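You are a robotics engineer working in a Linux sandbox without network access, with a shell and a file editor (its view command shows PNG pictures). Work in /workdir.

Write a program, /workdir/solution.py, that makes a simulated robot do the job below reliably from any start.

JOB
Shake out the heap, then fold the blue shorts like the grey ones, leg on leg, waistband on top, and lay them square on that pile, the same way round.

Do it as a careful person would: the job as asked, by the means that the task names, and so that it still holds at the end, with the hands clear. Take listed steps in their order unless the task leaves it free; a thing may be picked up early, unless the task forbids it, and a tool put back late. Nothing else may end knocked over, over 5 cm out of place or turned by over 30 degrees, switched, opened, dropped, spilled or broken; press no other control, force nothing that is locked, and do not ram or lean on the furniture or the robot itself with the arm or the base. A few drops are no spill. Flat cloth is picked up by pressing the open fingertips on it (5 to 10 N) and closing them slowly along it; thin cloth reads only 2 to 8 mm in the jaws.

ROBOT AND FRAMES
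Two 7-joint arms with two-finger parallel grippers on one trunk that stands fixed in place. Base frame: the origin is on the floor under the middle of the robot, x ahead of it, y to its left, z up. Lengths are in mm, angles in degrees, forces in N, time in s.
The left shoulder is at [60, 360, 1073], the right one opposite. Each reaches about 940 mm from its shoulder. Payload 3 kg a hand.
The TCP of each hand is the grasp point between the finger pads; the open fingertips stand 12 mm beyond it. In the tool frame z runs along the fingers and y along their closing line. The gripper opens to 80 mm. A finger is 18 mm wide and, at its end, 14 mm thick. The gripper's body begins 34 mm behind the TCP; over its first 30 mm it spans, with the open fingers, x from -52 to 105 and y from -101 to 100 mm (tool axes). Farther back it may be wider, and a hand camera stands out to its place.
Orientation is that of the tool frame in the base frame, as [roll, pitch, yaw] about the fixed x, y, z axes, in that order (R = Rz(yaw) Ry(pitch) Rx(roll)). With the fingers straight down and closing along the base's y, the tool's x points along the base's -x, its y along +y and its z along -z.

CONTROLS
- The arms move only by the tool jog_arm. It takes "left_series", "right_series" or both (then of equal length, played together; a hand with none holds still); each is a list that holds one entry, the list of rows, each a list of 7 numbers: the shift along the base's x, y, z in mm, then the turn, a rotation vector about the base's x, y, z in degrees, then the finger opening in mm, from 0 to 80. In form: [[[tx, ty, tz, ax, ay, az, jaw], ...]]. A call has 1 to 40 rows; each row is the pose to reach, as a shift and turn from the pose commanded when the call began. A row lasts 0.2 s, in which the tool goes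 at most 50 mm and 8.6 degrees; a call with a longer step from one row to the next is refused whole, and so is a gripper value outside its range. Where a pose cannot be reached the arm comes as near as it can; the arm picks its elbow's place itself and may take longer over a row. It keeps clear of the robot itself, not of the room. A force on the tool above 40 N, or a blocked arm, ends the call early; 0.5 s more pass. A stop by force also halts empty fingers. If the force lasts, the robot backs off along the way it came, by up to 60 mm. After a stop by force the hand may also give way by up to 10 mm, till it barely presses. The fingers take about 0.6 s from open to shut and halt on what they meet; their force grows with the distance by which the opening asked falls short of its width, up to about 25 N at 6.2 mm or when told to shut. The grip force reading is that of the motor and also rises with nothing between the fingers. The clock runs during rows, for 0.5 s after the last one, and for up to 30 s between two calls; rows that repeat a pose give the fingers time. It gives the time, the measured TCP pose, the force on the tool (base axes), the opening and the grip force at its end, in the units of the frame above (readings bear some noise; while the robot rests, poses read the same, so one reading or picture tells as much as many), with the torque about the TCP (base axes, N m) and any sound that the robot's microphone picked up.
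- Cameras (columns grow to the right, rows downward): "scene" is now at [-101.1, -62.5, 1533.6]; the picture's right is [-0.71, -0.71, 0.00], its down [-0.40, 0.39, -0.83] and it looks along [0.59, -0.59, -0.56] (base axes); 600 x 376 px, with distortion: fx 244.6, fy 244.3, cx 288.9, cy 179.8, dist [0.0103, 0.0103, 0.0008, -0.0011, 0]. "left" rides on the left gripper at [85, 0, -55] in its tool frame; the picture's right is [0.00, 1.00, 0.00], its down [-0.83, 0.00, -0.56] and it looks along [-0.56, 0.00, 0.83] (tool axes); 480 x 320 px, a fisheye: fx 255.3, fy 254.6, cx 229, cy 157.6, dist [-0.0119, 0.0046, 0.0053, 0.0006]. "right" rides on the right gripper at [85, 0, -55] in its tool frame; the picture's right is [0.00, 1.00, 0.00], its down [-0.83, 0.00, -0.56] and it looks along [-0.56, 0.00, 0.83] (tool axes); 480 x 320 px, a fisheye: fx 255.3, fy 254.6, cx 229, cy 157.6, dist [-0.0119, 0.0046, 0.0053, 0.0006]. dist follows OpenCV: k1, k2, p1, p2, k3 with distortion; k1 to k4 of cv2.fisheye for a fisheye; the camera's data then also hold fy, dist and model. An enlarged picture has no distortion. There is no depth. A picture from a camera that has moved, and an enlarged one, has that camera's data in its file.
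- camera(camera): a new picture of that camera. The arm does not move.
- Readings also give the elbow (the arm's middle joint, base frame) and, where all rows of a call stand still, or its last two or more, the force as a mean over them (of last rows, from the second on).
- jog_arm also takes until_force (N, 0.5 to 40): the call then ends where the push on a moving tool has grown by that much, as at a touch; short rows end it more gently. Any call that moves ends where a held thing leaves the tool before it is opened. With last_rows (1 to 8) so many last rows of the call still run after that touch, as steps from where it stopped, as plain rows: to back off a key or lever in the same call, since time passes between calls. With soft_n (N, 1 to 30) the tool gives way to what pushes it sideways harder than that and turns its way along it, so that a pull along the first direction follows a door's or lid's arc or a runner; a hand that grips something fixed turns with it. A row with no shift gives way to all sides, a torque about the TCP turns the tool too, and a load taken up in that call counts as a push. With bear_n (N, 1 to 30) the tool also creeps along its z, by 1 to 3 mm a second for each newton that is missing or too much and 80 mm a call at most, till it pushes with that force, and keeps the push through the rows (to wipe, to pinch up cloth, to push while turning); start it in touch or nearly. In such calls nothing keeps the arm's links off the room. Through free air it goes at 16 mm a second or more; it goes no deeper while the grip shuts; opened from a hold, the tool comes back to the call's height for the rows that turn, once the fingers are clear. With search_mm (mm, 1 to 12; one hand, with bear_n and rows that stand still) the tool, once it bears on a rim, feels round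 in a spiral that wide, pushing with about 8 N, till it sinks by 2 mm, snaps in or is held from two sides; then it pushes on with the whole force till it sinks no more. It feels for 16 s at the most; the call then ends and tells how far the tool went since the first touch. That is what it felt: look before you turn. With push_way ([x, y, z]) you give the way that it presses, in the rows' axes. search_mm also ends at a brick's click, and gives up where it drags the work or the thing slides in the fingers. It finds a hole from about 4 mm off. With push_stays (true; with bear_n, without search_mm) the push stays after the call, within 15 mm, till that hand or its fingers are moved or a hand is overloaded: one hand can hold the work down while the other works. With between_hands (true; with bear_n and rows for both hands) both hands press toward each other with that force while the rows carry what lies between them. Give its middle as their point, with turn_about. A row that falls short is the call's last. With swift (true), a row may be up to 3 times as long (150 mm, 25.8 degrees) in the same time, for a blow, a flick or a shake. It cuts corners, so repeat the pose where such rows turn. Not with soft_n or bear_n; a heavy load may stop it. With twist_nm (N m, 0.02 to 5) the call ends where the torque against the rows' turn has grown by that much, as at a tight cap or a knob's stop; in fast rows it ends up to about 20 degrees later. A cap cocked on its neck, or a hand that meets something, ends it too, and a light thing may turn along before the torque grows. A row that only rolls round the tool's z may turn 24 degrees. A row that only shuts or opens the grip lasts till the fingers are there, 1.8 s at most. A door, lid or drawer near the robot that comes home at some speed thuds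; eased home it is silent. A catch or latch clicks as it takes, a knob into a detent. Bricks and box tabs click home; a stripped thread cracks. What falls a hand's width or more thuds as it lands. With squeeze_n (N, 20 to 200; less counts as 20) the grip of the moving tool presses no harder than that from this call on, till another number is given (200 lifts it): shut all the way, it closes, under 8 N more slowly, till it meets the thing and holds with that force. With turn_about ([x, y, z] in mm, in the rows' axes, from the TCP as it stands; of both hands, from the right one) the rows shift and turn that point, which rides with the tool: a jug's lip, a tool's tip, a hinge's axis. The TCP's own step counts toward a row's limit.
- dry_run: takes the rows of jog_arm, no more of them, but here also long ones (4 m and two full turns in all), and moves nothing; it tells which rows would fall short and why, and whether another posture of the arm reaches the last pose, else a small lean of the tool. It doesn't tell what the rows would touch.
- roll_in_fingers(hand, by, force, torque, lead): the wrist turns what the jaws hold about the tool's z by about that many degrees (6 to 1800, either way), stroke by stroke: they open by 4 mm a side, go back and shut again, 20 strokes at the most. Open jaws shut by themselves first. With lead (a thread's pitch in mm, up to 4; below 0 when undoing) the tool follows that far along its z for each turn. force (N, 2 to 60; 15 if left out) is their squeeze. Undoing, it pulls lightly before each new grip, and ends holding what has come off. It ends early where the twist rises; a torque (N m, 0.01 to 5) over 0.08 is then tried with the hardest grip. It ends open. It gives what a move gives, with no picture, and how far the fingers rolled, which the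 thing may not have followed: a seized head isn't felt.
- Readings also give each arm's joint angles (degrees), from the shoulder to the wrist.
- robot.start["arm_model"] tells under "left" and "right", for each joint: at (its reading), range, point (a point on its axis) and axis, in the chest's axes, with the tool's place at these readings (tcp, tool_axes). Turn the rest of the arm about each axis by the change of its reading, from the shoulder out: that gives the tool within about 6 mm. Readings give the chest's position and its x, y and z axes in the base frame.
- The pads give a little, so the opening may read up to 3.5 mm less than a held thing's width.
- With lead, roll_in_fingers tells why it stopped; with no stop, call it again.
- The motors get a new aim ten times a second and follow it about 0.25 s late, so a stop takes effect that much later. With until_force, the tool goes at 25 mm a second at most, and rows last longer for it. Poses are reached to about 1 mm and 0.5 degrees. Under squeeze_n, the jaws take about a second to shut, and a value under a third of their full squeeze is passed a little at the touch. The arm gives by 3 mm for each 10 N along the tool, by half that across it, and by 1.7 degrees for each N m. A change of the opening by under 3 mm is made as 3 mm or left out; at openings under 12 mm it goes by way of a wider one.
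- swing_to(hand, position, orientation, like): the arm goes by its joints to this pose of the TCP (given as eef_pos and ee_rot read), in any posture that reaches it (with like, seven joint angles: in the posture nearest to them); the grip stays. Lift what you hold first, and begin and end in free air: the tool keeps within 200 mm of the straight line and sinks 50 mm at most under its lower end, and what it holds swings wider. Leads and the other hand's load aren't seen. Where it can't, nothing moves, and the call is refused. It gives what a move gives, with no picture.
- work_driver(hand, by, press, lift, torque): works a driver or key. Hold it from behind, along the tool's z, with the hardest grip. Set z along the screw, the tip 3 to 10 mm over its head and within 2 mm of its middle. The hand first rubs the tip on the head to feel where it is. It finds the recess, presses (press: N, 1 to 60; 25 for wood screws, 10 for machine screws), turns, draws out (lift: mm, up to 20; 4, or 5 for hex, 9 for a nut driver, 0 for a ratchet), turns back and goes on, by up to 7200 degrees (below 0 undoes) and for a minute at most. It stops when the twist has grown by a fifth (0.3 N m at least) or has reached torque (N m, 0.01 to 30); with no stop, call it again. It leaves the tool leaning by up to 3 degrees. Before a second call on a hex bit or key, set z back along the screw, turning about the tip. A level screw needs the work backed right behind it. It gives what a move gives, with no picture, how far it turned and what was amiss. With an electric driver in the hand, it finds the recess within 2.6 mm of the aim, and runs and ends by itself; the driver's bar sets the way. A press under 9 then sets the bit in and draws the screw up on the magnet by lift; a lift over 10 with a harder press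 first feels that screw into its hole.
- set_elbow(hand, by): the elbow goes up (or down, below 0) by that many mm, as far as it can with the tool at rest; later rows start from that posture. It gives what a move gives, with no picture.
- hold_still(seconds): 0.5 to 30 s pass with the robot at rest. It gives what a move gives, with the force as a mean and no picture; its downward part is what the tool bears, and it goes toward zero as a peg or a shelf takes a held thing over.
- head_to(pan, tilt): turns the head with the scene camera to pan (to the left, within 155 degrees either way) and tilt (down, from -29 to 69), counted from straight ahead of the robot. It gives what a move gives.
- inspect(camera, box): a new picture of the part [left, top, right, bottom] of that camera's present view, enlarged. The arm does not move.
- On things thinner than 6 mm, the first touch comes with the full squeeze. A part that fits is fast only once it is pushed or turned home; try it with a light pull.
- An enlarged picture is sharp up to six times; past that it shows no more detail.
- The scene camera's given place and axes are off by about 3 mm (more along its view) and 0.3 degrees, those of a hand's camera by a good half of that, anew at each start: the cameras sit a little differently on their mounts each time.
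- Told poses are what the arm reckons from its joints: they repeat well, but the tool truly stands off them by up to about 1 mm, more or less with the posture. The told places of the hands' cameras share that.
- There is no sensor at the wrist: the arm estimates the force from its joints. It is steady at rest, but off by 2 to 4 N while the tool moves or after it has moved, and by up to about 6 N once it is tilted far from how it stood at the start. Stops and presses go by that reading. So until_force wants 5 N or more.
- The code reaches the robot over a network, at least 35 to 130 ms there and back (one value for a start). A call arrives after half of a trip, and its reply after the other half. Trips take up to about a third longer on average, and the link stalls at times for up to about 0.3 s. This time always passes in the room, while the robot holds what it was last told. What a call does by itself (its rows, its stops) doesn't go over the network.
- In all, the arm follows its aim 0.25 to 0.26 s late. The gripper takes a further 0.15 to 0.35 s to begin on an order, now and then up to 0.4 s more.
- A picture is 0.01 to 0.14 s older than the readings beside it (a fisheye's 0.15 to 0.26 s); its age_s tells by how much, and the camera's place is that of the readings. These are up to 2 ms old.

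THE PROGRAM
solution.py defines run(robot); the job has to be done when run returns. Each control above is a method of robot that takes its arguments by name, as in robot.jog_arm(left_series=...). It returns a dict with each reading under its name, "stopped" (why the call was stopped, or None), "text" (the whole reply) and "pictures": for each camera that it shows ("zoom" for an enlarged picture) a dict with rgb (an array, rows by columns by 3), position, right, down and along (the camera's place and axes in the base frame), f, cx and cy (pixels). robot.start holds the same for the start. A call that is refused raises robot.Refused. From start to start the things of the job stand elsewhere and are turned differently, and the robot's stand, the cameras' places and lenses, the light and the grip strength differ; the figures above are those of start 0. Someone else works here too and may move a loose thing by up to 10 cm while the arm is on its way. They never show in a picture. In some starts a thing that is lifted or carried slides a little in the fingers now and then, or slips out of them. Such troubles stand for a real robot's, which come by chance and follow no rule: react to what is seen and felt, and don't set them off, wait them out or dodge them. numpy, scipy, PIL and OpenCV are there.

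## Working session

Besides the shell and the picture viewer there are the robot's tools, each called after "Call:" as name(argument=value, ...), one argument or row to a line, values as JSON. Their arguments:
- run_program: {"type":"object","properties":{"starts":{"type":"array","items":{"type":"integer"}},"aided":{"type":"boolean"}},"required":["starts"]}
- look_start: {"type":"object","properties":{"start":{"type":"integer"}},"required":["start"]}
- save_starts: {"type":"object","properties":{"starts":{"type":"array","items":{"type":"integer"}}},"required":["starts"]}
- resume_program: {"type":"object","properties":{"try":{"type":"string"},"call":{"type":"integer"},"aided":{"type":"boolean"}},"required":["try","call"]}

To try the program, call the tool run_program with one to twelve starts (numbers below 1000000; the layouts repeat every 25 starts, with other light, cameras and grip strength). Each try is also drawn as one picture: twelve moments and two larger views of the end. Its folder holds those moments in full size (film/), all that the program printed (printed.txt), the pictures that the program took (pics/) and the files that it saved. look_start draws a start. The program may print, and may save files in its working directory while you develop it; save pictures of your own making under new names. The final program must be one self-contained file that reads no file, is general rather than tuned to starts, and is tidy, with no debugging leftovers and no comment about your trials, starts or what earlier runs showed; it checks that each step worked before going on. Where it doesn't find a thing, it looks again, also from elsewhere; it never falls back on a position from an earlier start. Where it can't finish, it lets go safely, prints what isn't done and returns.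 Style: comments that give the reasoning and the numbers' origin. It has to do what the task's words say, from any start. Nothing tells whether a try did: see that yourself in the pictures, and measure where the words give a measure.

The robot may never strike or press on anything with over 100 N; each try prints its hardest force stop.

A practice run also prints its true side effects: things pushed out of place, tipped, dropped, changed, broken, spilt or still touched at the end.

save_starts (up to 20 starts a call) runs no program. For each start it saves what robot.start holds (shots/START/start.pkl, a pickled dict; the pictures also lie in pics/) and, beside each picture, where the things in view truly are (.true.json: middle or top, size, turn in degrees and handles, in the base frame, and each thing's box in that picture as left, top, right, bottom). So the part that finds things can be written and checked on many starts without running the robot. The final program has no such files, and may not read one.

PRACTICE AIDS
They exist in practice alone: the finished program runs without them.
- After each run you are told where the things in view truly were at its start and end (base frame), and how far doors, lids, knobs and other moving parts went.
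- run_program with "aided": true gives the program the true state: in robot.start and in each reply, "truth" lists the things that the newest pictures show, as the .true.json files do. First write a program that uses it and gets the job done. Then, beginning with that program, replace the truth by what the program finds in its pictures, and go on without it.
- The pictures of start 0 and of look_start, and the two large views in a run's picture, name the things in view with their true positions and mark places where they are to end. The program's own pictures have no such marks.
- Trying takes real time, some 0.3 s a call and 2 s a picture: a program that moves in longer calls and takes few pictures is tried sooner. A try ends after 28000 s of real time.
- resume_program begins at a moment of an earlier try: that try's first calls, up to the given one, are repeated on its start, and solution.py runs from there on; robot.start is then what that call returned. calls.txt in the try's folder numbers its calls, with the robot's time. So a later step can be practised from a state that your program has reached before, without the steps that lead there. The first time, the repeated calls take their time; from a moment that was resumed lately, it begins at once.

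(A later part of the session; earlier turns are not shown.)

View /workdir/v1.png

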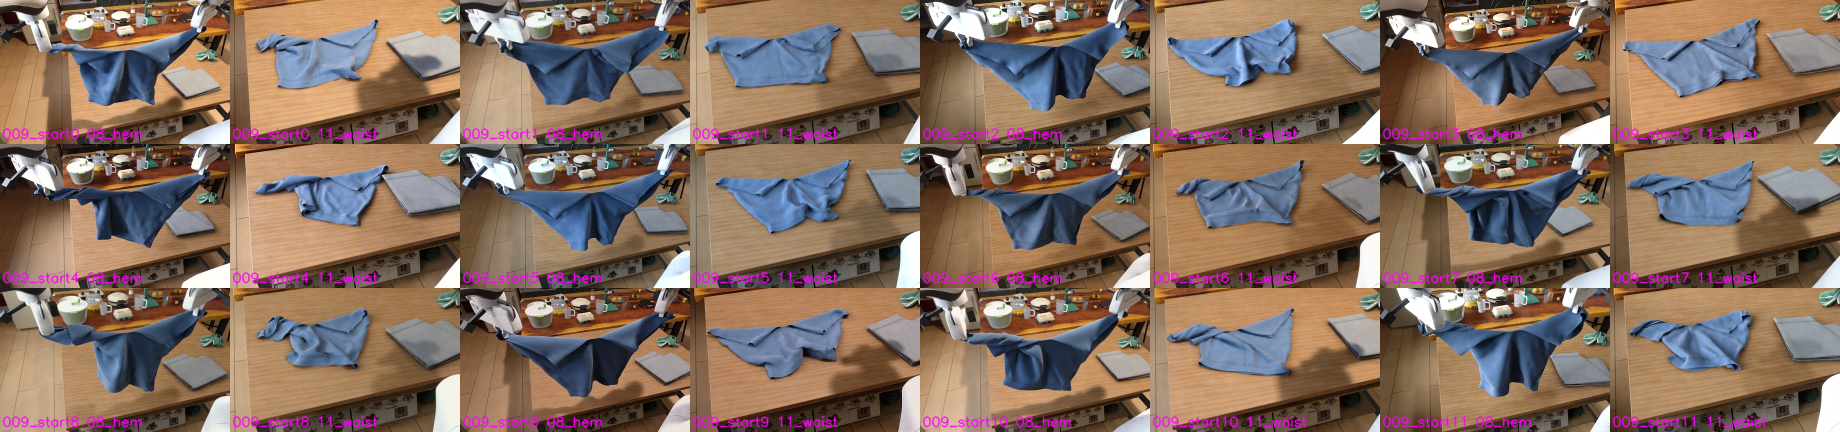

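View /workdir/v2.png

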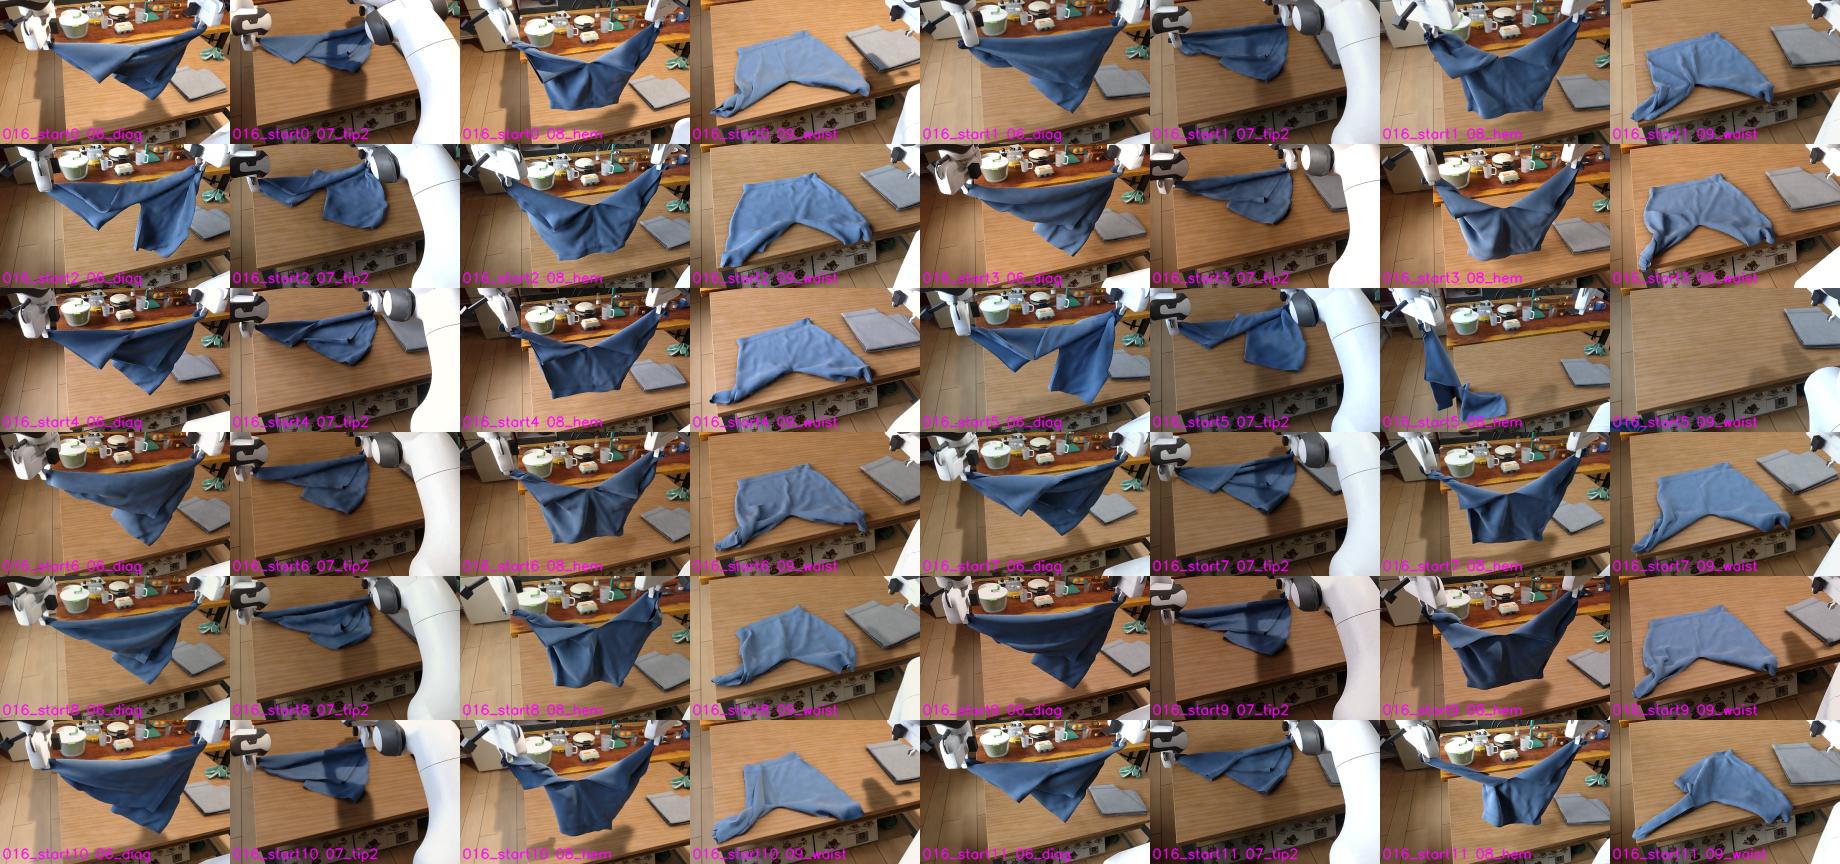

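```bash
cd /workdir && cat dev/lib.py
```

```text
import numpy as np, cv2, pickle, time
from scipy.spatial.transform import Rotation as Rot
from scipy import ndimage as ndi
T0=time.time()
say=print
def print(*a):
    with open('log.txt','a') as f: say(*a,file=f)
L,R=HANDS=('left','right')
SH={L:np.array([60,360,1073.]),R:np.array([60,-360,1073.])}
TZ=745.
def unit(v): v=np.asarray(v,float); return v/np.linalg.norm(v)
def az(v): return float(np.degrees(np.arctan2(v[1],v[0])))
def dirv(a): return np.array([np.cos(np.radians(a)),np.sin(np.radians(a))])
def wrap(a,p=360.): return (a+p/2)%p-p/2
def frame(angles):
    """yaw, tip (wrist toward yaw+90), side (wrist toward yaw+180)"""
    a=np.atleast_2d(angles).astype(float)
    return Rot.from_euler('z',a[:,:1],degrees=True)*Rot.from_euler('y',180,degrees=True)*Rot.from_euler('XY',a[:,1:]*[1,-1],degrees=True)
def wrist_dist(h,p,z):
    c=p-207*z-SH[h]; a=(c*z).sum(-1)
    return np.hypot(a,np.linalg.norm(c-a[...,None]*z,axis=-1)-88)
NEAR,FAR=262,694
def orient(h,Q,at=None):
    """orientations for rows of (x,y,z,yaw,tip,side), leaned as far as reach needs"""
    Q=np.atleast_2d(Q); r=frame(Q[:,3:]); p=Q[:,:3] if at is None else np.tile(at,(len(Q),1)); z=r.apply([0,0,1])
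    out=(p-SH[h])*[1,1,0]; ax=np.cross(out/np.linalg.norm(out,axis=1)[:,None],[0,0,1])
    d0=wrist_dist(h,p,z); t=np.radians(np.arange(0,70,.25))[None,:,None]*np.where(d0<NEAR,-1,1)[:,None,None]
    zz=z[:,None]*np.cos(t)+np.cross(ax,z)[:,None]*np.sin(t)+(ax*(ax*z).sum(1)[:,None])[:,None]*(1-np.cos(t))
    d=wrist_dist(h,p[:,None],zz); bad=np.maximum(d-FAR,NEAR-d).clip(0)+np.abs(t[...,0])*25*(d>FAR)
    return Rot.from_rotvec(ax*t[np.arange(len(Q)),np.argmin(bad,1)])*r
def level_side(h,p,yaw,tip=0):
    """least lean about the closing line that brings p in reach"""
    s=np.arange(0,41.); s=s*np.sign(dirv(yaw)@(np.array(p)-SH[h])[:2])
    d=wrist_dist(h,np.array(p,float),frame(np.c_[s*0+yaw,s*0+tip,s]).apply([0,0,1]))
    return s[np.argmin(np.maximum(d,FAR-2))]
def project(p,P):
    P=np.asarray(P,float); sh=P.shape[:-1]; d=P.reshape(-1,3)-np.array(p['position'])
    x,y,z=d@np.array(p['right']),d@np.array(p['down']),d@np.array(p['along'])
    k=p.get('dist'); fy=p.get('fy',p['f'])
    if p.get('model')=='fisheye':
        r=np.hypot(x,y)+1e-9; t=np.arctan2(r,z); td=t*(1+k[0]*t**2+k[1]*t**4+k[2]*t**6+k[3]*t**8); u,v=x/r*td,y/r*td
    else:
        z=np.maximum(z,1e-3);u,v=x/z,y/z
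        if k is not None and len(k)==5:
            r2=u*u+v*v; g=1+k[0]*r2+k[1]*r2**2+k[4]*r2**3
            u,v=u*g+2*k[2]*u*v+k[3]*(r2+2*u*u), v*g+k[2]*(r2+2*v*v)+2*k[3]*u*v
    return np.stack([p['f']*u+p['cx'],fy*v+p['cy']],-1).reshape(*sh,2)
def sample(p,P):
    uv=np.clip(project(p,P),-1e4,1e4).astype(np.float32)
    return cv2.remap(p['rgb'],uv[...,0],uv[...,1],cv2.INTER_LINEAR)
GX,GY=np.meshgrid(np.arange(1180,300,-2.),np.arange(200,-1080,-2.),indexing='ij')
def top(p,z=TZ+3): return sample(p,np.stack([GX,GY,np.full_like(GX,z)],-1))
def blue(im,k=1.25):
    im=cv2.GaussianBlur(im,(0,0),1).astype(float)
    return (im[...,2]>k*im[...,0]+4)
def biggest(m):
    m=ndi.binary_opening(m,iterations=1); l,n=ndi.label(m)
    return ndi.binary_fill_holes(l==1+np.argmax(np.bincount(l.ravel())[1:])) if n else m

class Bot:
    def __init__(s,robot):
        s.r=robot; s.last=robot.start; s.n=0; s.pile=None; s.tr=None
        s.jaw={h:(0. if robot.start[h+'_width']<15 else min(80.,round(robot.start[h+'_width']))) for h in HANDS}
        s.ang={h:np.array([az(-s.rot(h).apply([1,0,0])),0,0.]) for h in HANDS}
    def pos(s,h): return np.array(s.last[h+'_eef_pos'],float)
    def rot(s,h): return Rot.from_euler('xyz',s.last[h+'_ee_rot'],degrees=True)
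    def width(s,h): return s.last[h+'_width']
    def force(s,h): return np.array(s.last[h+'_contact_force'],float)
    def play(s,t,dry=False,**kw):
        """t[h]: positions, rotations, jaws"""
        n=len(next(iter(t.values()))[0])
        for i in range(0,n,40):
            a=dict(kw)
            for h,(P,Q,J) in t.items():
                a[h+'_series']=[np.c_[P[i:i+40]-s.pos(h),(Q[i:i+40]*s.rot(h).inv()).as_rotvec(degrees=True),J[i:i+40]].tolist()]
                s.jaw[h]=J[i:i+40][-1]
            s.last=s.r.jog_arm(**a)
            if s.last['stopped']:
                if 'until_force' not in kw: print('  !! stopped',s.last['stopped'][:110])
                return s.last
        for h,(P,Q,J) in t.items():
            e=np.linalg.norm(P[-1]-s.pos(h)); ea=np.degrees((Q[-1]*s.rot(h).inv()).magnitude())
            if (e>6 or ea>4) and 'bear_n' not in kw: print('  !! short',h,P[-1].round(),s.pos(h),round(ea),s.last[h+'_joint angles'],s.last['text'][:200].replace('\n',' '))
        return s.last
    def go(s,speed=45.,jaw=None,like=None,**t):
        """t[h]: waypoints (x,y,z[,yaw[,tip,side]]); missing angles stay"""
        kw={k:t.pop(k) for k in list(t) if k not in HANDS}; dense={}
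        for h,W in t.items():
            if np.isscalar(W[0]): W=[W]
            w=[np.r_[s.pos(h),s.ang[h]]]
            for q in W: w.append(np.r_[q,w[-1][len(q):]])
            w=np.array(w,float); u=np.linspace(0,len(W),20*len(W)+1); s.ang[h]=w[-1,3:]
            Q=np.stack([np.interp(u,np.arange(len(w)),c) for c in w.T],1); r=orient(h,Q,like and like[h])
            off=(s.rot(h)*r[0].inv()).as_rotvec()
            dense[h]=(Q[:,:3],Rot.from_rotvec(np.outer((1-u).clip(0),off))*r)
        cost=np.max([np.maximum(np.linalg.norm(np.diff(P,axis=0),axis=1)/speed,np.degrees((r[1:]*r[:-1].inv()).magnitude())/8.2) for P,r in dense.values()],0)+1e-6
        c=np.r_[0,np.cumsum(cost)]; n=max(1,int(np.ceil(c[-1])))
        steps=np.r_[.35,.7,np.ones(n-2),.7,.35] if n>2 else np.ones(n)
        u=np.minimum(np.cumsum(steps)/steps.sum()*c[-1],c[-1]); out={}
        from scipy.spatial.transform import Slerp
        for h,(P,r) in dense.items():
            j=s.jaw[h] if jaw is None else jaw[h] if isinstance(jaw,dict) else jaw
            out[h]=(np.stack([np.interp(u,c,k) for k in P.T],1),Slerp(c,r)(u),np.full(len(u),float(j)))
        return s.play(out,**kw)
    def shift(s,offs,jaws=None,**kw):
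        return s.play({h:(s.pos(h)+np.array(o,float),Rot.concatenate([s.rot(h)]*len(o)),np.full(len(o),s.jaw[h]) if jaws is None else np.array(jaws,float)) for h,o in offs.items()},**kw)
    def st(s,tag=''):
        r=s.last
        print(tag,'t',r['t'],*[f"{h[0]}:{np.round(s.pos(h)).astype(int).tolist()} F{r[h+'_contact_force']} w{r[h+'_width']} g{r[h+'_gripper_force']}" for h in HANDS], (r['stopped'] or '')[:70])
    def pic(s,cam,box=None,name=None):
        r=s.r.camera(camera=cam) if box is None else s.r.inspect(camera=cam,box=[int(v) for v in box])
        p=r['pictures'][cam if box is None else 'zoom']
        s.n+=1
        if cam=='scene' and box is None: s.scene=p
        for t in r.get('truth') or []:
            if t['name']=='folded grey shorts' and t['centre'][2]>762: s.pile=t
            if t['name']=='blue shorts': s.tr=t; print('  T',name,np.array(t['own_corners']).astype(int).tolist(),'neck',t['neck'],'open',t['lies_open'],'top',t['top_z'])
        pickle.dump((p,r.get('truth'),{k:v for k,v in s.last.items() if k not in('pictures','text')}),open(f'p_{s.n:02d}_{name}.pkl','wb'))
        return p
    def head(s,pan=-15,tilt=42):
        s.last=s.r.head_to(pan=pan,tilt=tilt); s.pic('scene',name='head')
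    def zoom(s,P,name):
        uv=project(s.scene,np.array(P,float)); H,W=s.scene['rgb'].shape[:2]
        lo=np.maximum(uv.min(0),0); hi=np.minimum(uv.max(0),[W,H])
        return s.pic('scene',[*lo,*hi],name)
    def box(s,x0,x1,y0,y1,name,z=(TZ,)): return s.zoom([[x,y,k] for x in(x0,x1) for y in(y0,y1) for k in z],name)
    def table_view(s,name): return s.box(350,1050,160,-650,name)
    def cloth(s,p,z=TZ+3,x0=407,y0=-560,y1=98):
        m=biggest(blue(top(p,z))&(GX>x0)&(GY<y1)&(GY>y0)); return np.c_[GX[m],GY[m]]
    def pinch(s,z=TZ,press=6,via=90,**t):
        """t[h]=(x,y,yaw,opening[,tip])"""
        W={}
        for h,q in t.items():
            tip=q[4] if len(q)>4 else 0; a=[q[2],tip,level_side(h,[q[0],q[1],TZ+12],q[2],tip)]
            W[h]=[[q[0],q[1],z+12+via,*a],[q[0],q[1],z+12+20,*a]]
        s.go(jaw={h:q[3] for h,q in t.items()},**W)
        for h in t: s.close(h,press)
    def close(s,h,press=6):
        w=s.jaw[h]
        for again in range(3):
            s.shift({h:[[0,0,-4*(i+1)] for i in range(11)]},until_force=5); z=s.pos(h)[2]; t0=s.last['t']; f0=s.force(h)[2]
            if z<TZ+13.2: s.shift({h:[[0,0,.6+.3*max(f0,0)]]*4},jaws=[w,0,0,0],squeeze_n=30)
            else: s.shift({h:[[0,0,0]]*4},jaws=[w,0,0,0],bear_n=press,squeeze_n=30,push_way=[0,0,-1])
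            print(f" PINCH {h} z{z:.1f}>{s.pos(h)[2]:.1f} {s.last['t']-t0:.1f}s F{f0}>{s.force(h)[2]} w{s.width(h)} g{s.last[h+'_gripper_force']}",(s.last['stopped'] or '')[:60])
            if not s.last['stopped']: break
            if s.width(h)<25: s.shift({h:[[0,0,1]]*2},jaws=[0,0],squeeze_n=30); break
            s.shift({h:[[0,0,max(2,z+10-s.pos(h)[2])]]},jaws=[w])
    def release(s,hs,w=80,up=100):
        s.shift({h:[[0,0,0]] for h in hs},jaws=[w])
        s.go(**{h:s.pos(h)+(up if np.ndim(up) else [0,0,up]) for h in hs})
def tip_of(pts,d,inset=25):
    a=pts@d; near=pts[a>a.max()-6]; t=near.mean(0)
    c=pts[np.linalg.norm(pts-t,axis=1)<60].mean(0); inw=unit(c-t)
    return t+inw*inset,-inw
def start_index(robot,table):
    p=np.array(robot.start['left_eef_pos']); return int(np.argmin([np.linalg.norm(p-q) for q in table]))
STARTS=[[406.2, -61.5, 1049.9], [408.1, -45.8, 1061.4], [476.6, -90.1, 1088.6], [562.7, -110.7, 1084.5], [483.6, -37.3, 1034.5], [483.5, -41.5, 1038.7], [475.7, -94.2, 1099.5], [479.3, -76.1, 1055.6], [404.7, -69.0, 1103.1], [611.4, -23.6, 1104.3], [408.8, -42.5, 1080.4], [575.0, -26.4, 1088.9], [409.0, -35.7, 1072.2], [544.6, -108.3, 1058.4], [408.5, -35.0, 1077.1], [482.6, -53.7, 1022.6], [485.3, -21.9, 1040.3], [405.0, -66.5, 1072.8], [484.5, -17.2, 1054.9], [481.8, -59.6, 1045.1], [637.4, -12.4, 1057.3], [481.2, -61.3, 1031.3], [405.5, -64.6, 1095.6], [407.2, -52.3, 1054.6], [582.8, -116.1, 1016.2]]
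def hang_length(b,h,name):
    g=b.pos(h); p=b.zoom([[g[0],g[1]+dy,z] for dy in(-250,250) for z in(TZ-30,g[2]+30)],name)
    out=unit((g-p['position'])*[1,1,0]); side=np.array([-out[1],out[0],0])
    Z,S=np.meshgrid(np.arange(g[2],TZ-60,-3.),np.arange(200,-200,-3.),indexing='ij')
    P=g*[1,1,0]+S[...,None]*side+Z[...,None]*[0,0,1]
    m=biggest(blue(sample(p,P)))
    return g[2]-Z[m].min() if m.any() else 450
def hang2(b,name):
    l,r=b.pos(L),b.pos(R); x=(l[0]+r[0])/2
    p=b.zoom([[x,y,z] for y in(l[1]+120,r[1]-120) for z in(TZ-30,l[2]+40)],name)
    Z,Y=np.meshgrid(np.arange(l[2],TZ-60,-3.),np.arange(l[1]+120,r[1]-120,-3.),indexing='ij')
    m=biggest(blue(sample(p,np.stack([Z*0+x,Y,Z],-1))))
    return l[2]-Z[m].min() if m.any() else 450
def shake(b,hs,amp=60,n=3,ax=(0,0,1)):
    o=[np.array(ax)*a for a in [amp,amp]+[-amp,-amp,amp,amp]*(n-1)+[0,0]]
    b.shift({h:o for h in hs},swift=True)
def stretch(b,start,z,x,mid,most=240,force=6,ease=5,side=0):
    d=b.pos(L)-b.pos(R); turn=wrap(90-az(d))
    d0=min(start,np.linalg.norm(d)-10)
    up={h:[*(b.pos(h)[:2]+(s*d[:2]*0.03)),max(b.pos(h)[2],TZ+130)] for h,s in((L,-1),(R,1))}
    b.go(**{h:[up[h],[x,mid+s*d0/2,z,b.ang[h][0]+turn,0,side]] for h,s in((L,1),(R,-1))}); b.st('lifted')
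    if not most: return
    n=int(most/10)
    b.shift({L:[[0,5*(i+1),0] for i in range(n)],R:[[0,-5*(i+1),0] for i in range(n)]},until_force=force); b.st('taut')
    print('  span',d0,b.pos(L)[1]-b.pos(R)[1])
    b.shift({L:[[0,-ease,0]],R:[[0,ease,0]]})
def both(b,pts,dy=0,**kw):
    """pts: (x,z[,pitch])"""
    return b.go(**kw,**{h:[[q[0],b.pos(h)[1]+dy,q[1]]+([b.ang[h][0],q[2]*np.sign(b.ang[h][0]),b.ang[h][2]] if len(q)>2 else []) for q in pts] for h in HANDS})
```

```bash
cd /workdir && cat dev/chain.py && echo ------------- && cat dev/e9.py
```

```text
EDGE=[(330,1260),(335,1150),(370,1000),(378,TZ+45)]
def unfold(b):
    b.go(left=[480,260,1000,-90],right=[630,-350,900,0]); b.head()
    b.go(right=[630,-350,810,0],speed=25); b.shift({R:[[0,0,0]]},jaws=[0],squeeze_n=30); b.st('heap')
    for it in range(2):
        z=[1280,1450][it]; y=[-20,50][it]
        p=b.pos(R)
        b.go(right=[[p[0],p[1],p[2]+150],[570,y,z,90,0,0]]); b.st('up')
        shake(b,[R],amp=40,n=2)
        Lh=hang_length(b,R,f'hang{it}'); print('  hang',Lh)
        zt=TZ+Lh
        if it==0:
            b.go(speed=35,right=[[570,y,zt-30,90],[570,-430,TZ+70,90]])
            b.release([R],up=120)
            pts=b.cloth(b.table_view('tip0')); t,d=tip_of(pts,np.array([0,1.])); print('  tip',t,d)
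            b.pinch(right=(*t,az(d),70),via=120)
        else:
            b.go(speed=35,right=[[570,y,zt-50,90],[570,-530,TZ+240,90]])
            pts=b.cloth(b.table_view('tip1')); t,d=tip_of(pts,np.array([0,1.])); print('  tip',t,d)
            b.pinch(left=(*t,wrap(az(d)-90)-90,70))
    stretch(b,470,1220,480,-210)
    shake(b,HANDS,amp=40,n=2,ax=(.5,0,.85)); b.st('shaken')
    D=hang2(b,'diag'); print('  depth',D)
    both(b,[(410,TZ+D+10),(440,TZ+D-40),(820,TZ+55)],dy=80-b.pos(L)[1],speed=35); b.st('laid')
    pts=b.cloth(b.table_view('tip2')); t,d=tip_of(pts,np.array([-1,0.])); print('  tip',t,d)
    h=min(HANDS,key=lambda h:abs(b.pos(h)[1]-t[1]))
    b.release([h],up=100)
    b.pinch(**{h:(*t,wrap(az(d),180),70)},via=110)
    stretch(b,470,1250,520,-200,ease=45)
    shake(b,HANDS,amp=40,n=2,ax=(.5,0,.85)); b.st('shaken')
    hang2(b,'hem'); D=460
    both(b,[(800,TZ+D+20),(770,TZ+D-70),(600,TZ+D-150),(450,TZ+120),(450,TZ+60)],dy=80-b.pos(L)[1],speed=35); b.st('laid')
    b.release(HANDS,up=100)
    b.go(left=[480,220,1000,-90],right=[480,-600,1000,90])
    return b.table_view('waist')
def on_pile(b,u,v):
    a=b.pile['yaw']+90; return np.array(b.pile['centre'][:2])+u*dirv(a)+v*dirv(a+90)
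def pile_view(b,name):
    c=on_pile(b,0,0); b.last=b.r.head_to(pan=-45,tilt=42); b.pic('scene',name='head2')
    return b.zoom([[c[0]+i,c[1]+j,TZ+30] for i in(-230,230) for j in(-230,230)],name)
def finish(b,w=60):
    b.release([R],w=w,up=110); a=b.pile['yaw']+90
    q=on_pile(b,-100,0); b.go(right=[*q,1060,a,0,0],jaw=80); b.pic(R,name='finalR')
    b.go(left=[480,260,1000,-90,0,0],right=[560,-280,1000,0]); pile_view(b,'final')
-------------
def spread(b):
    W=sorted(np.array(b.tr['own_corners'])[2:,:2],key=lambda p:-p[1]); e=unit(W[0]-W[1]); a=np.array([e[1],-e[0]])
    b.pinch(**{h:(*(w-14*a+18*s*e),az(s*e),50) for h,w,s in((L,W[0],-1),(R,W[1],1))})
    stretch(b,290,1270,480,-190,most=90,ease=3)
    shake(b,HANDS,amp=40,n=2,ax=(.5,0,.85)); b.st('shaken')
    hang2(b,'wh')
    both(b,EDGE)
    both(b,[(450,TZ+35),(680,TZ+35),(715,TZ+22)],speed=25,dy=-190-(b.pos(L)[1]+b.pos(R)[1])/2); b.st('dragged')
    b.release(HANDS,w=50,up=[15,0,90])
def band(pts):
    x=np.percentile(pts[:,0],99); far=pts[(pts[:,0]>x-50)&(pts[:,0]<x-15)]
    yl,yr=np.percentile(far[:,1],[99.5,.5])
    edge=lambda y: pts[np.abs(pts[:,1]-y)<8,0].max()
    return np.array([edge(yl-25),yl]),np.array([edge(yr+25),yr])
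def leg_fold(b):
    b.go(left=[480,260,1000,0,0,0],right=[600,-520,1000,0,0,0])
    pts=b.cloth(b.table_view('part')); C,D=band(pts); ym=(C[1]+D[1])/2
    ys=pts[np.abs(pts[:,0]-440)<6,1].max(); print('  band',C,D,ys)
    b.pinch(right=(C[0]-20,C[1]-13,0,50),left=(440,ys-13,0,50))
    g={h:b.pos(h) for h in HANDS}; y0=-55
    b.go(speed=25,**{h:[[*g[h][:2],TZ+32],[g[h][0],g[h][1]+y0-ym+5,TZ+32]] for h in HANDS}); b.st('shifted'); b.table_view('shifted')
    b.go(speed=35,**{h:[[g[h][0],y0+(g[h][1]-ym)*np.cos(t),TZ+30+.75*(g[h][1]-ym)*np.sin(t)] for t in np.linspace(0,np.pi,9)[1:]] for h in HANDS}); b.st('folded')
    b.release(HANDS,w=50,up=[0,-25,90])
    b.go(left=[480,220,1000,-90,0,0],right=[620,-470,1000,90,0,0])
    p=b.table_view('fold'); b.box(600,800,20,-300,'foldz')
    return band(b.cloth(p,z=TZ+8))
def touch(b,h,xy,ang,w,press=6):
    b.go(jaw=w,**{h:[[*xy,TZ+100,*ang],[*xy,TZ+38,*ang]]}); b.close(h,press)
def grip_band(b,M,S,kind):
    print('  M,S',M,S)
    if kind==0:
        touch(b,R,S+[-20,18],[90,-4,15],70,10); touch(b,L,M+[-20,-18],[-90,4,15],70,10)
    else:
        if kind==1: touch(b,R,S+[-20,20],[135,0,0],80)
        else: touch(b,R,S+[-20,20],[180,4,0],70,10)
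        b.go(right=[*b.pos(R)[:2],TZ+22,90,0,25])
        touch(b,L,M+[-20,-20],[-135,0,0],80)
        b.go(left=[*b.pos(L)[:2],TZ+22,-90,0,15])
def s_fold(b,u0,tilt):
    w=np.linalg.norm((b.pos(L)-b.pos(R))[:2]); print('  w',w)
    def at(q,a,w,tilt=0):
        """q: L grip; the stack lies w to its right"""
        return [*q,a-90,0,15],[*(q[:2]+w*np.cos(np.radians(tilt))*dirv(a-90)),q[2]+w*np.sin(np.radians(tilt)),a+90,0,15]
    def path(Q,**kw):
        P=[at(np.array(q[:3],float),u0,w,q[3]) for q in Q]; b.go(left=[p[0] for p in P],right=[p[1] for p in P],**kw)
    m=b.pos(L); a=u0; u0=0
    path([(m[0]-30,m[1],TZ+130,0),(520,m[1],1270,0)]); b.st('lifted')
    b.shift({L:[[0,3*(i+1),0] for i in range(8)],R:[[0,-3*(i+1),0] for i in range(8)]},until_force=6); b.st('taut')
    w=b.pos(L)[1]-b.pos(R)[1]-6; print('  w',w)
    path([(520,m[1],1270,tilt)])
    shake(b,HANDS,amp=40,n=2,ax=(.5,0,.85)); b.st('shaken'); hang2(b,'strip')
    u0=a; end=np.array([700,-70.]) if a<10 else np.array([660,-25.])
    P=lambda s,z,t: (*(end+s*dirv(a)),TZ+z,t)
    path([P(100,490,tilt)])
    path([P(95,440,tilt),P(40,380,tilt),P(-130,300,tilt/2),P(-335,250,0)],speed=30); b.st('landed'); b.table_view('land'); b.pic(R,name='landR')
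    path([P(-245,230,0),P(-180,205,0),P(-95,145,0),P(-25,70,0),P(0,28,0)],speed=25); b.st('crossed')
    b.release(HANDS,w=50,up=[*(20*dirv(a)),90])
    b.go(left=[480,240,1000,-90,0,0],right=[600,-520,1000,90,0,0])
    p=b.box(380,820,80,-450,'pack')
    return b.cloth(p,z=TZ+12)
def transfer(b,pts,u0,kind):
    U,V=pts@dirv(u0),pts@dirv(u0+90); un,vl=np.percentile(U,.5),np.percentile(V,99.5)
    if kind==0:
        u=un+130; t=u*dirv(u0)+(V[np.abs(U-u)<6].min()+13)*dirv(u0+90); yaw=u0; w=46
    elif kind==1:
        t,d=tip_of(pts,dirv(u0-135),30); yaw=az(d); w=80
    else:
        u=un+105; t=u*dirv(u0)+(V[np.abs(U-u)<6].min()+25)*dirv(u0+90); yaw=u0; w=80
    if yaw<-30: yaw+=180
    g=np.array([t@dirv(u0)-un-135,t@dirv(u0+90)-vl+150]); cen=np.array([-24,23.]); r=np.linalg.norm(g-cen); hitch=r+10300/r; lead=az(g-cen)
    print('  grip',t,yaw,'uv',g,'lead',lead,hitch,'size',np.ptp(U),np.ptp(V))
    touch(b,R,t,[yaw,[-4,0,-7][kind],0],w,[10,6,10][kind])
    a=b.pile['yaw']+90; h0,h1=u0+lead,a+lead
    A0=t-hitch*dirv(h0); A1=on_pile(b,*g)-hitch*dirv(h1); run_in=30; A1=A1-run_in*dirv(h1); n=np.linalg.norm(A1-A0)
    from scipy.interpolate import CubicHermiteSpline
    c=CubicHermiteSpline([0,1],[A0,A1],[n*dirv(h0),n*dirv(h1)]); W=[]
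    for s in np.linspace(0,1,17):
        h=az(c(s,1)); h=h0+wrap(h-h0); W.append([*(c(s)+hitch*dirv(h)),TZ+65,yaw+h-h0,0,0])
    print('  path',np.round(W)[::2,[0,1,3]].tolist())
    b.go(speed=20,right=W[:9]); b.box(380,950,-100,-800,'mid')
    b.go(speed=20,right=W[9:]+[[*on_pile(b,*g),777+30]],left=[[540,-230,1050,-90,0,25]]*9); b.st('on pile')
    pile_view(b,'held'); b.pic(L,name='heldL')
    finish(b)
def run(robot):
    b=Bot(robot); k=start_index(robot,STARTS); grip=k%3; tilt=[0,13][k//3%2]; tr=(k//3+k)%3; u0=[0,35,0][tr]
    print('variant grip',grip,'tilt',tilt,'transfer',tr)
    unfold(b); spread(b)
    M,S=leg_fold(b); grip_band(b,M,S,grip)
    pts=s_fold(b,u0,tilt)
    if b.pile is None: pile_view(b,'pile'); b.head()
    transfer(b,pts,u0,tr)
```

```bash
cd /workdir && cat dev/mock.py && echo ------- && cat dev/kin.py && echo ------- && cat dev/viz.py && echo ------ && cat dev/m.py; ls; ls runs | head -200 | tr '\n' ' '; nproc
```

```text
"""Offline stand-in: checks row limits and reach, and paints a blue patch where .shape() says."""
import sys, os, pickle, copy, numpy as np, cv2, importlib.util
sys.path.insert(0,'/workdir/dev')
from scipy.spatial.transform import Rotation as Rot
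import kin, viz
class Refused(Exception): pass
class Mock:
    Refused=Refused
    def __init__(s,k=0,useik=True):
        s.start=pickle.load(open(f'/workdir/shots/{k}/start.pkl','rb')); s.t=0; s.useik=useik
        s.p={h:np.array(s.start[h+'_eef_pos']) for h in kin.SH}; s.R={h:Rot.from_euler('xyz',s.start[h+'_ee_rot'],degrees=True).as_matrix() for h in kin.SH}
        s.q={h:np.array(s.start[h+'_joint angles']) for h in kin.SH}; s.w={h:80. for h in kin.SH}; s.pan,s.tilt=s.start['head pan, tilt']; s.n=0
    def reply(s,stopped=None,pics=None):
        r={'t':round(s.t,1),'stopped':stopped,'text':'','pictures':pics or {},'truth':[{'name':'blue shorts','own_corners':[[430,70,746],[430,-480,746],[750,-360,746],[750,0,746]],'neck':[450,-210,746],'lies_open':.5,'top_z':760},{'name':'folded grey shorts','centre':[660,-790,769],'yaw':-85}]}; s.n+=1
        for h in kin.SH:
            r[h+'_eef_pos']=list(s.p[h]); r[h+'_ee_rot']=list(Rot.from_matrix(s.R[h]).as_euler('xyz',degrees=True)); r[h+'_width']=max(s.w[h],4.); r[h+'_contact_force']=[0,0,0]; r[h+'_gripper_force']=0; r[h+'_joint angles']=list(s.q[h]); r[h+'_elbow']=list(kin.fk(h,s.q[h],True)[2][3])
        return r
    def jog_arm(s,left_series=None,right_series=None,until_force=None,swift=False,**kw):
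        stopped=None; ser={h:x[0] for h,x in(('left',left_series),('right',right_series)) if x}
        assert len({len(x) for x in ser.values()})==1
        for h,rows in ser.items():
            assert 1<=len(rows)<=40
            pp=np.zeros(3);pr=Rot.identity(); p0,R0=s.p[h].copy(),s.R[h].copy(); bad=0
            for i,r in enumerate(rows):
                k=3 if swift else 1; rr=Rot.from_rotvec(r[3:6],degrees=True)
                assert 0<=r[6]<=80
                if np.linalg.norm(np.array(r[:3])-pp)>50*k or np.degrees((rr*pr.inv()).magnitude())>8.6*k: raise Refused(f'{h} row {i} step {np.linalg.norm(np.array(r[:3])-pp)} {np.degrees((rr*pr.inv()).magnitude())}')
                pp=np.array(r[:3]);pr=rr; s.p[h]=p0+pp; s.R[h]=rr.as_matrix()@R0; s.w[h]=r[6]
                if s.useik and (i%3==2 or i==len(rows)-1):
                    s.q[h],e=kin.ik(h,s.p[h],s.R[h],s.q[h])
                    if e>3 and not bad: bad=1; print('  MOCK unreachable',h,s.p[h].round(),s.q[h].round(),round(e))
                if until_force and (s.p[h][2]<757 or (len(ser)==2 and i>len(rows)//2)): stopped='force'; break
        s.t+=0.2*len(rows)+0.6
        return s.reply(stopped)
    def hold_still(s,seconds): s.t+=seconds; return s.reply()
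    def head_to(s,pan,tilt): s.pan,s.tilt=pan,tilt; s.t+=1; return s.reply()
    def set_elbow(s,hand,by): return s.reply()
    def cam(s,c):
        p=copy.deepcopy(s.start['pictures'][c])
        if c=='scene':
            R=Rot.from_euler('yz',[s.tilt,s.pan],degrees=True).as_matrix(); p.update(position=np.array([-90,-25,1513.]),along=R[:,0],right=-R[:,1],down=-R[:,2])
        else:
            R=s.R[c]; p.update(position=s.p[c]+R@[85,0,-55],right=R@[0,1,0],down=R@[-.8273,0,-.5617],along=R@[-.5617,0,.8273])
        return p
    def polys(s):
        held=[h for h in kin.SH if s.w[h]<10 and s.p[h][2]>1200]
        if held:
            g=s.p[held[0]]; return [np.array([g+[0,-60,0],g+[0,60,0],g+[0,60,-500],g+[0,0,-min(640,g[2]-760)],g+[0,-60,-500]])]
        if s.n>48: return [np.array([[740,20,746],[740,-160,746],[420,-160,746],[420,80,746]])]
        return [np.array([[580,-20,746],[760,-200,746],[580,-450,746],[480,-200,746]])]
    def paint(s,p):
        p['rgb'][:]=(200,150,100)
        for P in s.polys():
            D=np.vstack([np.linspace(a,b,10) for a,b in zip(P,np.roll(P,-1,0))])
            cv2.fillPoly(p['rgb'],[np.clip(viz.project(p,D),-5000,5000).astype(np.int32)],(90,130,185))
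        return p
    def camera(s,camera): return s.reply(pics={camera:s.paint(s.cam(camera))})
    def inspect(s,camera,box):
        p=s.cam(camera); k=min(600/(box[2]-box[0]),480/(box[3]-box[1])); p.pop('dist');p.pop('model');p.pop('fy')
        p.update(f=p['f']*k,cx=(p['cx']-box[0])*k,cy=(p['cy']-box[1])*k,rgb=np.zeros((int((box[3]-box[1])*k),int((box[2]-box[0])*k),3),np.uint8))
        return s.reply(pics={'zoom':s.paint(p)})
def load():
    sp=importlib.util.spec_from_file_location('solution','/workdir/solution.py'); m=importlib.util.module_from_spec(sp); sp.loader.exec_module(m); return m
if __name__=='__main__':
    os.makedirs('/tmp/mock',exist_ok=True); os.chdir('/tmp/mock'); m=load()
    for k in sys.argv[1:]: r=Mock(int(k)); m.run(r); print('total',r.t,r.n)
-------
import numpy as np, pickle
from scipy.spatial.transform import Rotation as Rot
from scipy.optimize import least_squares
S=pickle.load(open('/workdir/shots/0/start.pkl','rb')); M=S['arm_model']; C=np.array([0,0,1073.])
def fk(h,q,pts=False):
    m=M[h]; R=np.eye(3); t=np.zeros(3); P=[]
    for a,p,d in zip(m['axis'],m['point'],np.array(q)-m['at']):
        a=np.array(a)/np.linalg.norm(a); p=np.array(p)
        P.append(R@p+t+C)
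        r=Rot.from_rotvec(a*np.radians(d)).as_matrix()
        t=R@(p-r@p)+t; R=R@r
    out=(R@np.array(m['tcp'])+t+C, R@np.array(m['tool_axes']).T)
    return (*out,P) if pts else out
def ik(h,p,R,q0=None):
    q0=np.array(M[h]['at'] if q0 is None else q0,float); lo,hi=np.array(M[h]['range']).T
    def f(q):
        a,B=fk(h,q); return np.r_[a-p,Rot.from_matrix(B@R.T).as_rotvec(degrees=True)*5,(q-q0)*0.002,q[2]*0.02]
    r=least_squares(f,np.clip(q0,lo+1,hi-1),bounds=(lo,hi),max_nfev=100)
    return r.x,np.linalg.norm(r.fun[:6])
SH={'left':np.array([60,360,1073.]),'right':np.array([60,-360,1073.])}
def wrist_dist(h,p,z):
    """least distance shoulder-wrist for tool axis z"""
    z=np.array(z,float); c=np.array(p)-207*z-SH[h]; a=c@z; r=np.linalg.norm(c-a*z)
    return np.hypot(a,r-88)
if __name__=='__main__':
    print(fk('right',[-23.5, 57.8, -4.2, 30.4, -11.0, 119.2, -29.8],True))
    for z in (757,790,1000,1250,1450,1550):
        for tilt in (0,15,30,45,60,90):
            t=np.radians(tilt); r=0
            for rr in range(300,1000,2):
                if wrist_dist('right',SH['right']*[1,1,0]+[rr,0,z],[np.sin(t),0,-np.cos(t)])<712: r=rr
            print(f'z{z} tilt{tilt}:{r}',end='  ')
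        print()
-------
import numpy as np, cv2, json, pickle, sys, glob
def load(path):
    if path.endswith('.pkl'): return pickle.load(open(path,'rb'))[0]
    p=json.load(open(path[:-4]+'.json')); p['rgb']=cv2.imread(path)[:,:,::-1].copy(); return p
def project(p,P):
    P=np.asarray(P,float); sh=P.shape[:-1]; d=P.reshape(-1,3)-np.array(p['position'])
    x,y,z=d@np.array(p['right']),d@np.array(p['down']),d@np.array(p['along'])
    k=p.get('dist'); fy=p.get('fy',p['f'])
    if p.get('model')=='fisheye':
        r=np.hypot(x,y)+1e-9; t=np.arctan2(r,z); td=t*(1+k[0]*t**2+k[1]*t**4+k[2]*t**6+k[3]*t**8); u,v=x/r*td,y/r*td
    else:
        z=np.maximum(z,1e-3);u,v=x/z,y/z
        if k is not None and len(k)==5:
            r2=u*u+v*v; g=1+k[0]*r2+k[1]*r2**2+k[4]*r2**3
            u,v=u*g+2*k[2]*u*v+k[3]*(r2+2*u*u), v*g+k[2]*(r2+2*v*v)+2*k[3]*u*v
    return np.stack([p['f']*u+p['cx'],fy*v+p['cy']],-1).reshape(*sh,2)
def ortho(p,z=746,xr=(300,1100),yr=(-1100,300),mm=1.5,grid=True):
    xs=np.arange(xr[1],xr[0],-mm); ys=np.arange(yr[1],yr[0],-mm)
    X,Y=np.meshgrid(xs,ys,indexing='ij'); uv=project(p,np.stack([X,Y,np.full_like(X,z)],-1)).astype(np.float32)
    o=cv2.remap(p['rgb'],uv[...,0],uv[...,1],cv2.INTER_CUBIC)
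    if grid:
        for x in range(-2000,2000,100):
            if xr[0]<x<xr[1]:
                r=int((xr[1]-x)/mm); cv2.putText(o,str(x),(0,r),0,.4,(255,255,0)); 
                for y in range(-2000,2000,100):
                    c=int((yr[1]-y)/mm); cv2.drawMarker(o,(c,r),(255,255,0),0,5)
            if yr[0]<x<yr[1]:
                c=int((yr[1]-x)/mm); cv2.putText(o,str(x),(c-15,10),0,.4,(255,255,0))
    return o
def mont(ims,n,w=None):
    if w: ims=[cv2.resize(i,(w,int(i.shape[0]*w/i.shape[1])),interpolation=cv2.INTER_AREA if w<i.shape[1] else cv2.INTER_CUBIC) for i in ims]
    H=max(i.shape[0] for i in ims);W=max(i.shape[1] for i in ims)
    ims=[np.pad(i,((0,H-i.shape[0]),(0,W-i.shape[1]),(0,0))) for i in ims]
    while len(ims)%n: ims.append(np.zeros_like(ims[0]))
    return np.vstack([np.hstack(ims[i:i+n]) for i in range(0,len(ims),n)])
def save(name,im): cv2.imwrite(name,np.ascontiguousarray(im[:,:,::-1]))
def pile_of(d):
    for f in sorted(glob.glob(d+'/p_*.pkl')):
        for t in pickle.load(open(f,'rb'))[1] or []:
            if 'grey' in t['name'] and t['centre'][2]>762: return t
def pile_ortho(p,t,z=777,half=200,box=True):
    a=np.radians(t['yaw']+90); u=np.array([np.cos(a),np.sin(a),0]); v=np.array([-u[1],u[0],0])
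    U,V=np.meshgrid(np.arange(half,-half,-1.),np.arange(half,-half,-1.),indexing='ij')
    P=np.array([*t['centre'][:2],z])+U[...,None]*u+V[...,None]*v
    uv=project(p,P).astype(np.float32); o=cv2.remap(p['rgb'],uv[...,0],uv[...,1],cv2.INTER_CUBIC)
    if box: cv2.rectangle(o,(half-158,half-139),(half+158,half+139),(255,0,0),1)
    return o
------
#!/usr/bin/env python3
"""m.py out 'glob of runs' 'name1,name2' cols width [o]"""
import sys,re; sys.path.insert(0,'/workdir/dev')
from viz import *
out,rg,names,cols,w=sys.argv[1:6]; mode=sys.argv[6] if len(sys.argv)>6 else ''
ds=[]
for g in rg.split(','): ds+=sorted(glob.glob('/workdir/runs/'+g),key=lambda d:[int(x) for x in re.findall(r'\d+',d)])
ims=[]
for d in ds:
    for n in names.split(','):
        fs=sorted(glob.glob(f'{d}/p_*_{n}.pkl'))
        if not fs: ims.append(np.zeros((10,int(w),3),np.uint8)); continue
        for f in fs:
            p=load(f); im=p['rgb'].copy()
            if mode.startswith('o'):
                a=[float(x) for x in mode[1:].split(',')] if len(mode)>1 else [747,350,1100,-650,200]
                im=ortho(p,a[0],a[1:3],a[3:5],(a[4]-a[3])/int(w),grid=True)
            im=cv2.resize(im,(int(w),int(im.shape[0]*int(w)/im.shape[1])),interpolation=cv2.INTER_AREA)
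            cv2.putText(im,d.split('/')[-1]+' '+f.split('/')[-1][2:-4],(2,im.shape[0]-6),0,.45,(255,0,255),1,cv2.LINE_AA); ims.append(im)
save(out,mont(ims,int(cols)))
dev
m_right.png
m_scene.png
pics
runs
shots
solution.py
start0
v1.png
v2.png
v3.png
002_start1 004_start0 005_start0 006_start0 006_start1 006_start2 006_start3 007_start0 007_start1 007_start10 007_start11 007_start2 007_start3 007_start4 007_start5 007_start6 007_start7 007_start8 007_start9 008_start0 008_start1 008_start10 008_start11 008_start2 008_start3 008_start4 008_start5 008_start6 008_start7 008_start8 008_start9 009_start0 009_start1 009_start10 009_start11 009_start2 009_start3 009_start4 009_start5 009_start6 009_start7 009_start8 009_start9 010_start10 011_start5 012_start0 012_start1 012_start10 012_start11 012_start2 012_start3 012_start4 012_start5 012_start6 012_start7 012_start8 012_start9 013_start0 013_start1 013_start10 013_start11 013_start2 013_start3 013_start4 013_start5 013_start6 013_start7 013_start8 013_start9 014_start0 015_start0 016_start0 016_start1 016_start10 016_start11 016_start2 016_start3 016_start4 016_start5 016_start6 016_start7 016_start8 016_start9 2
```

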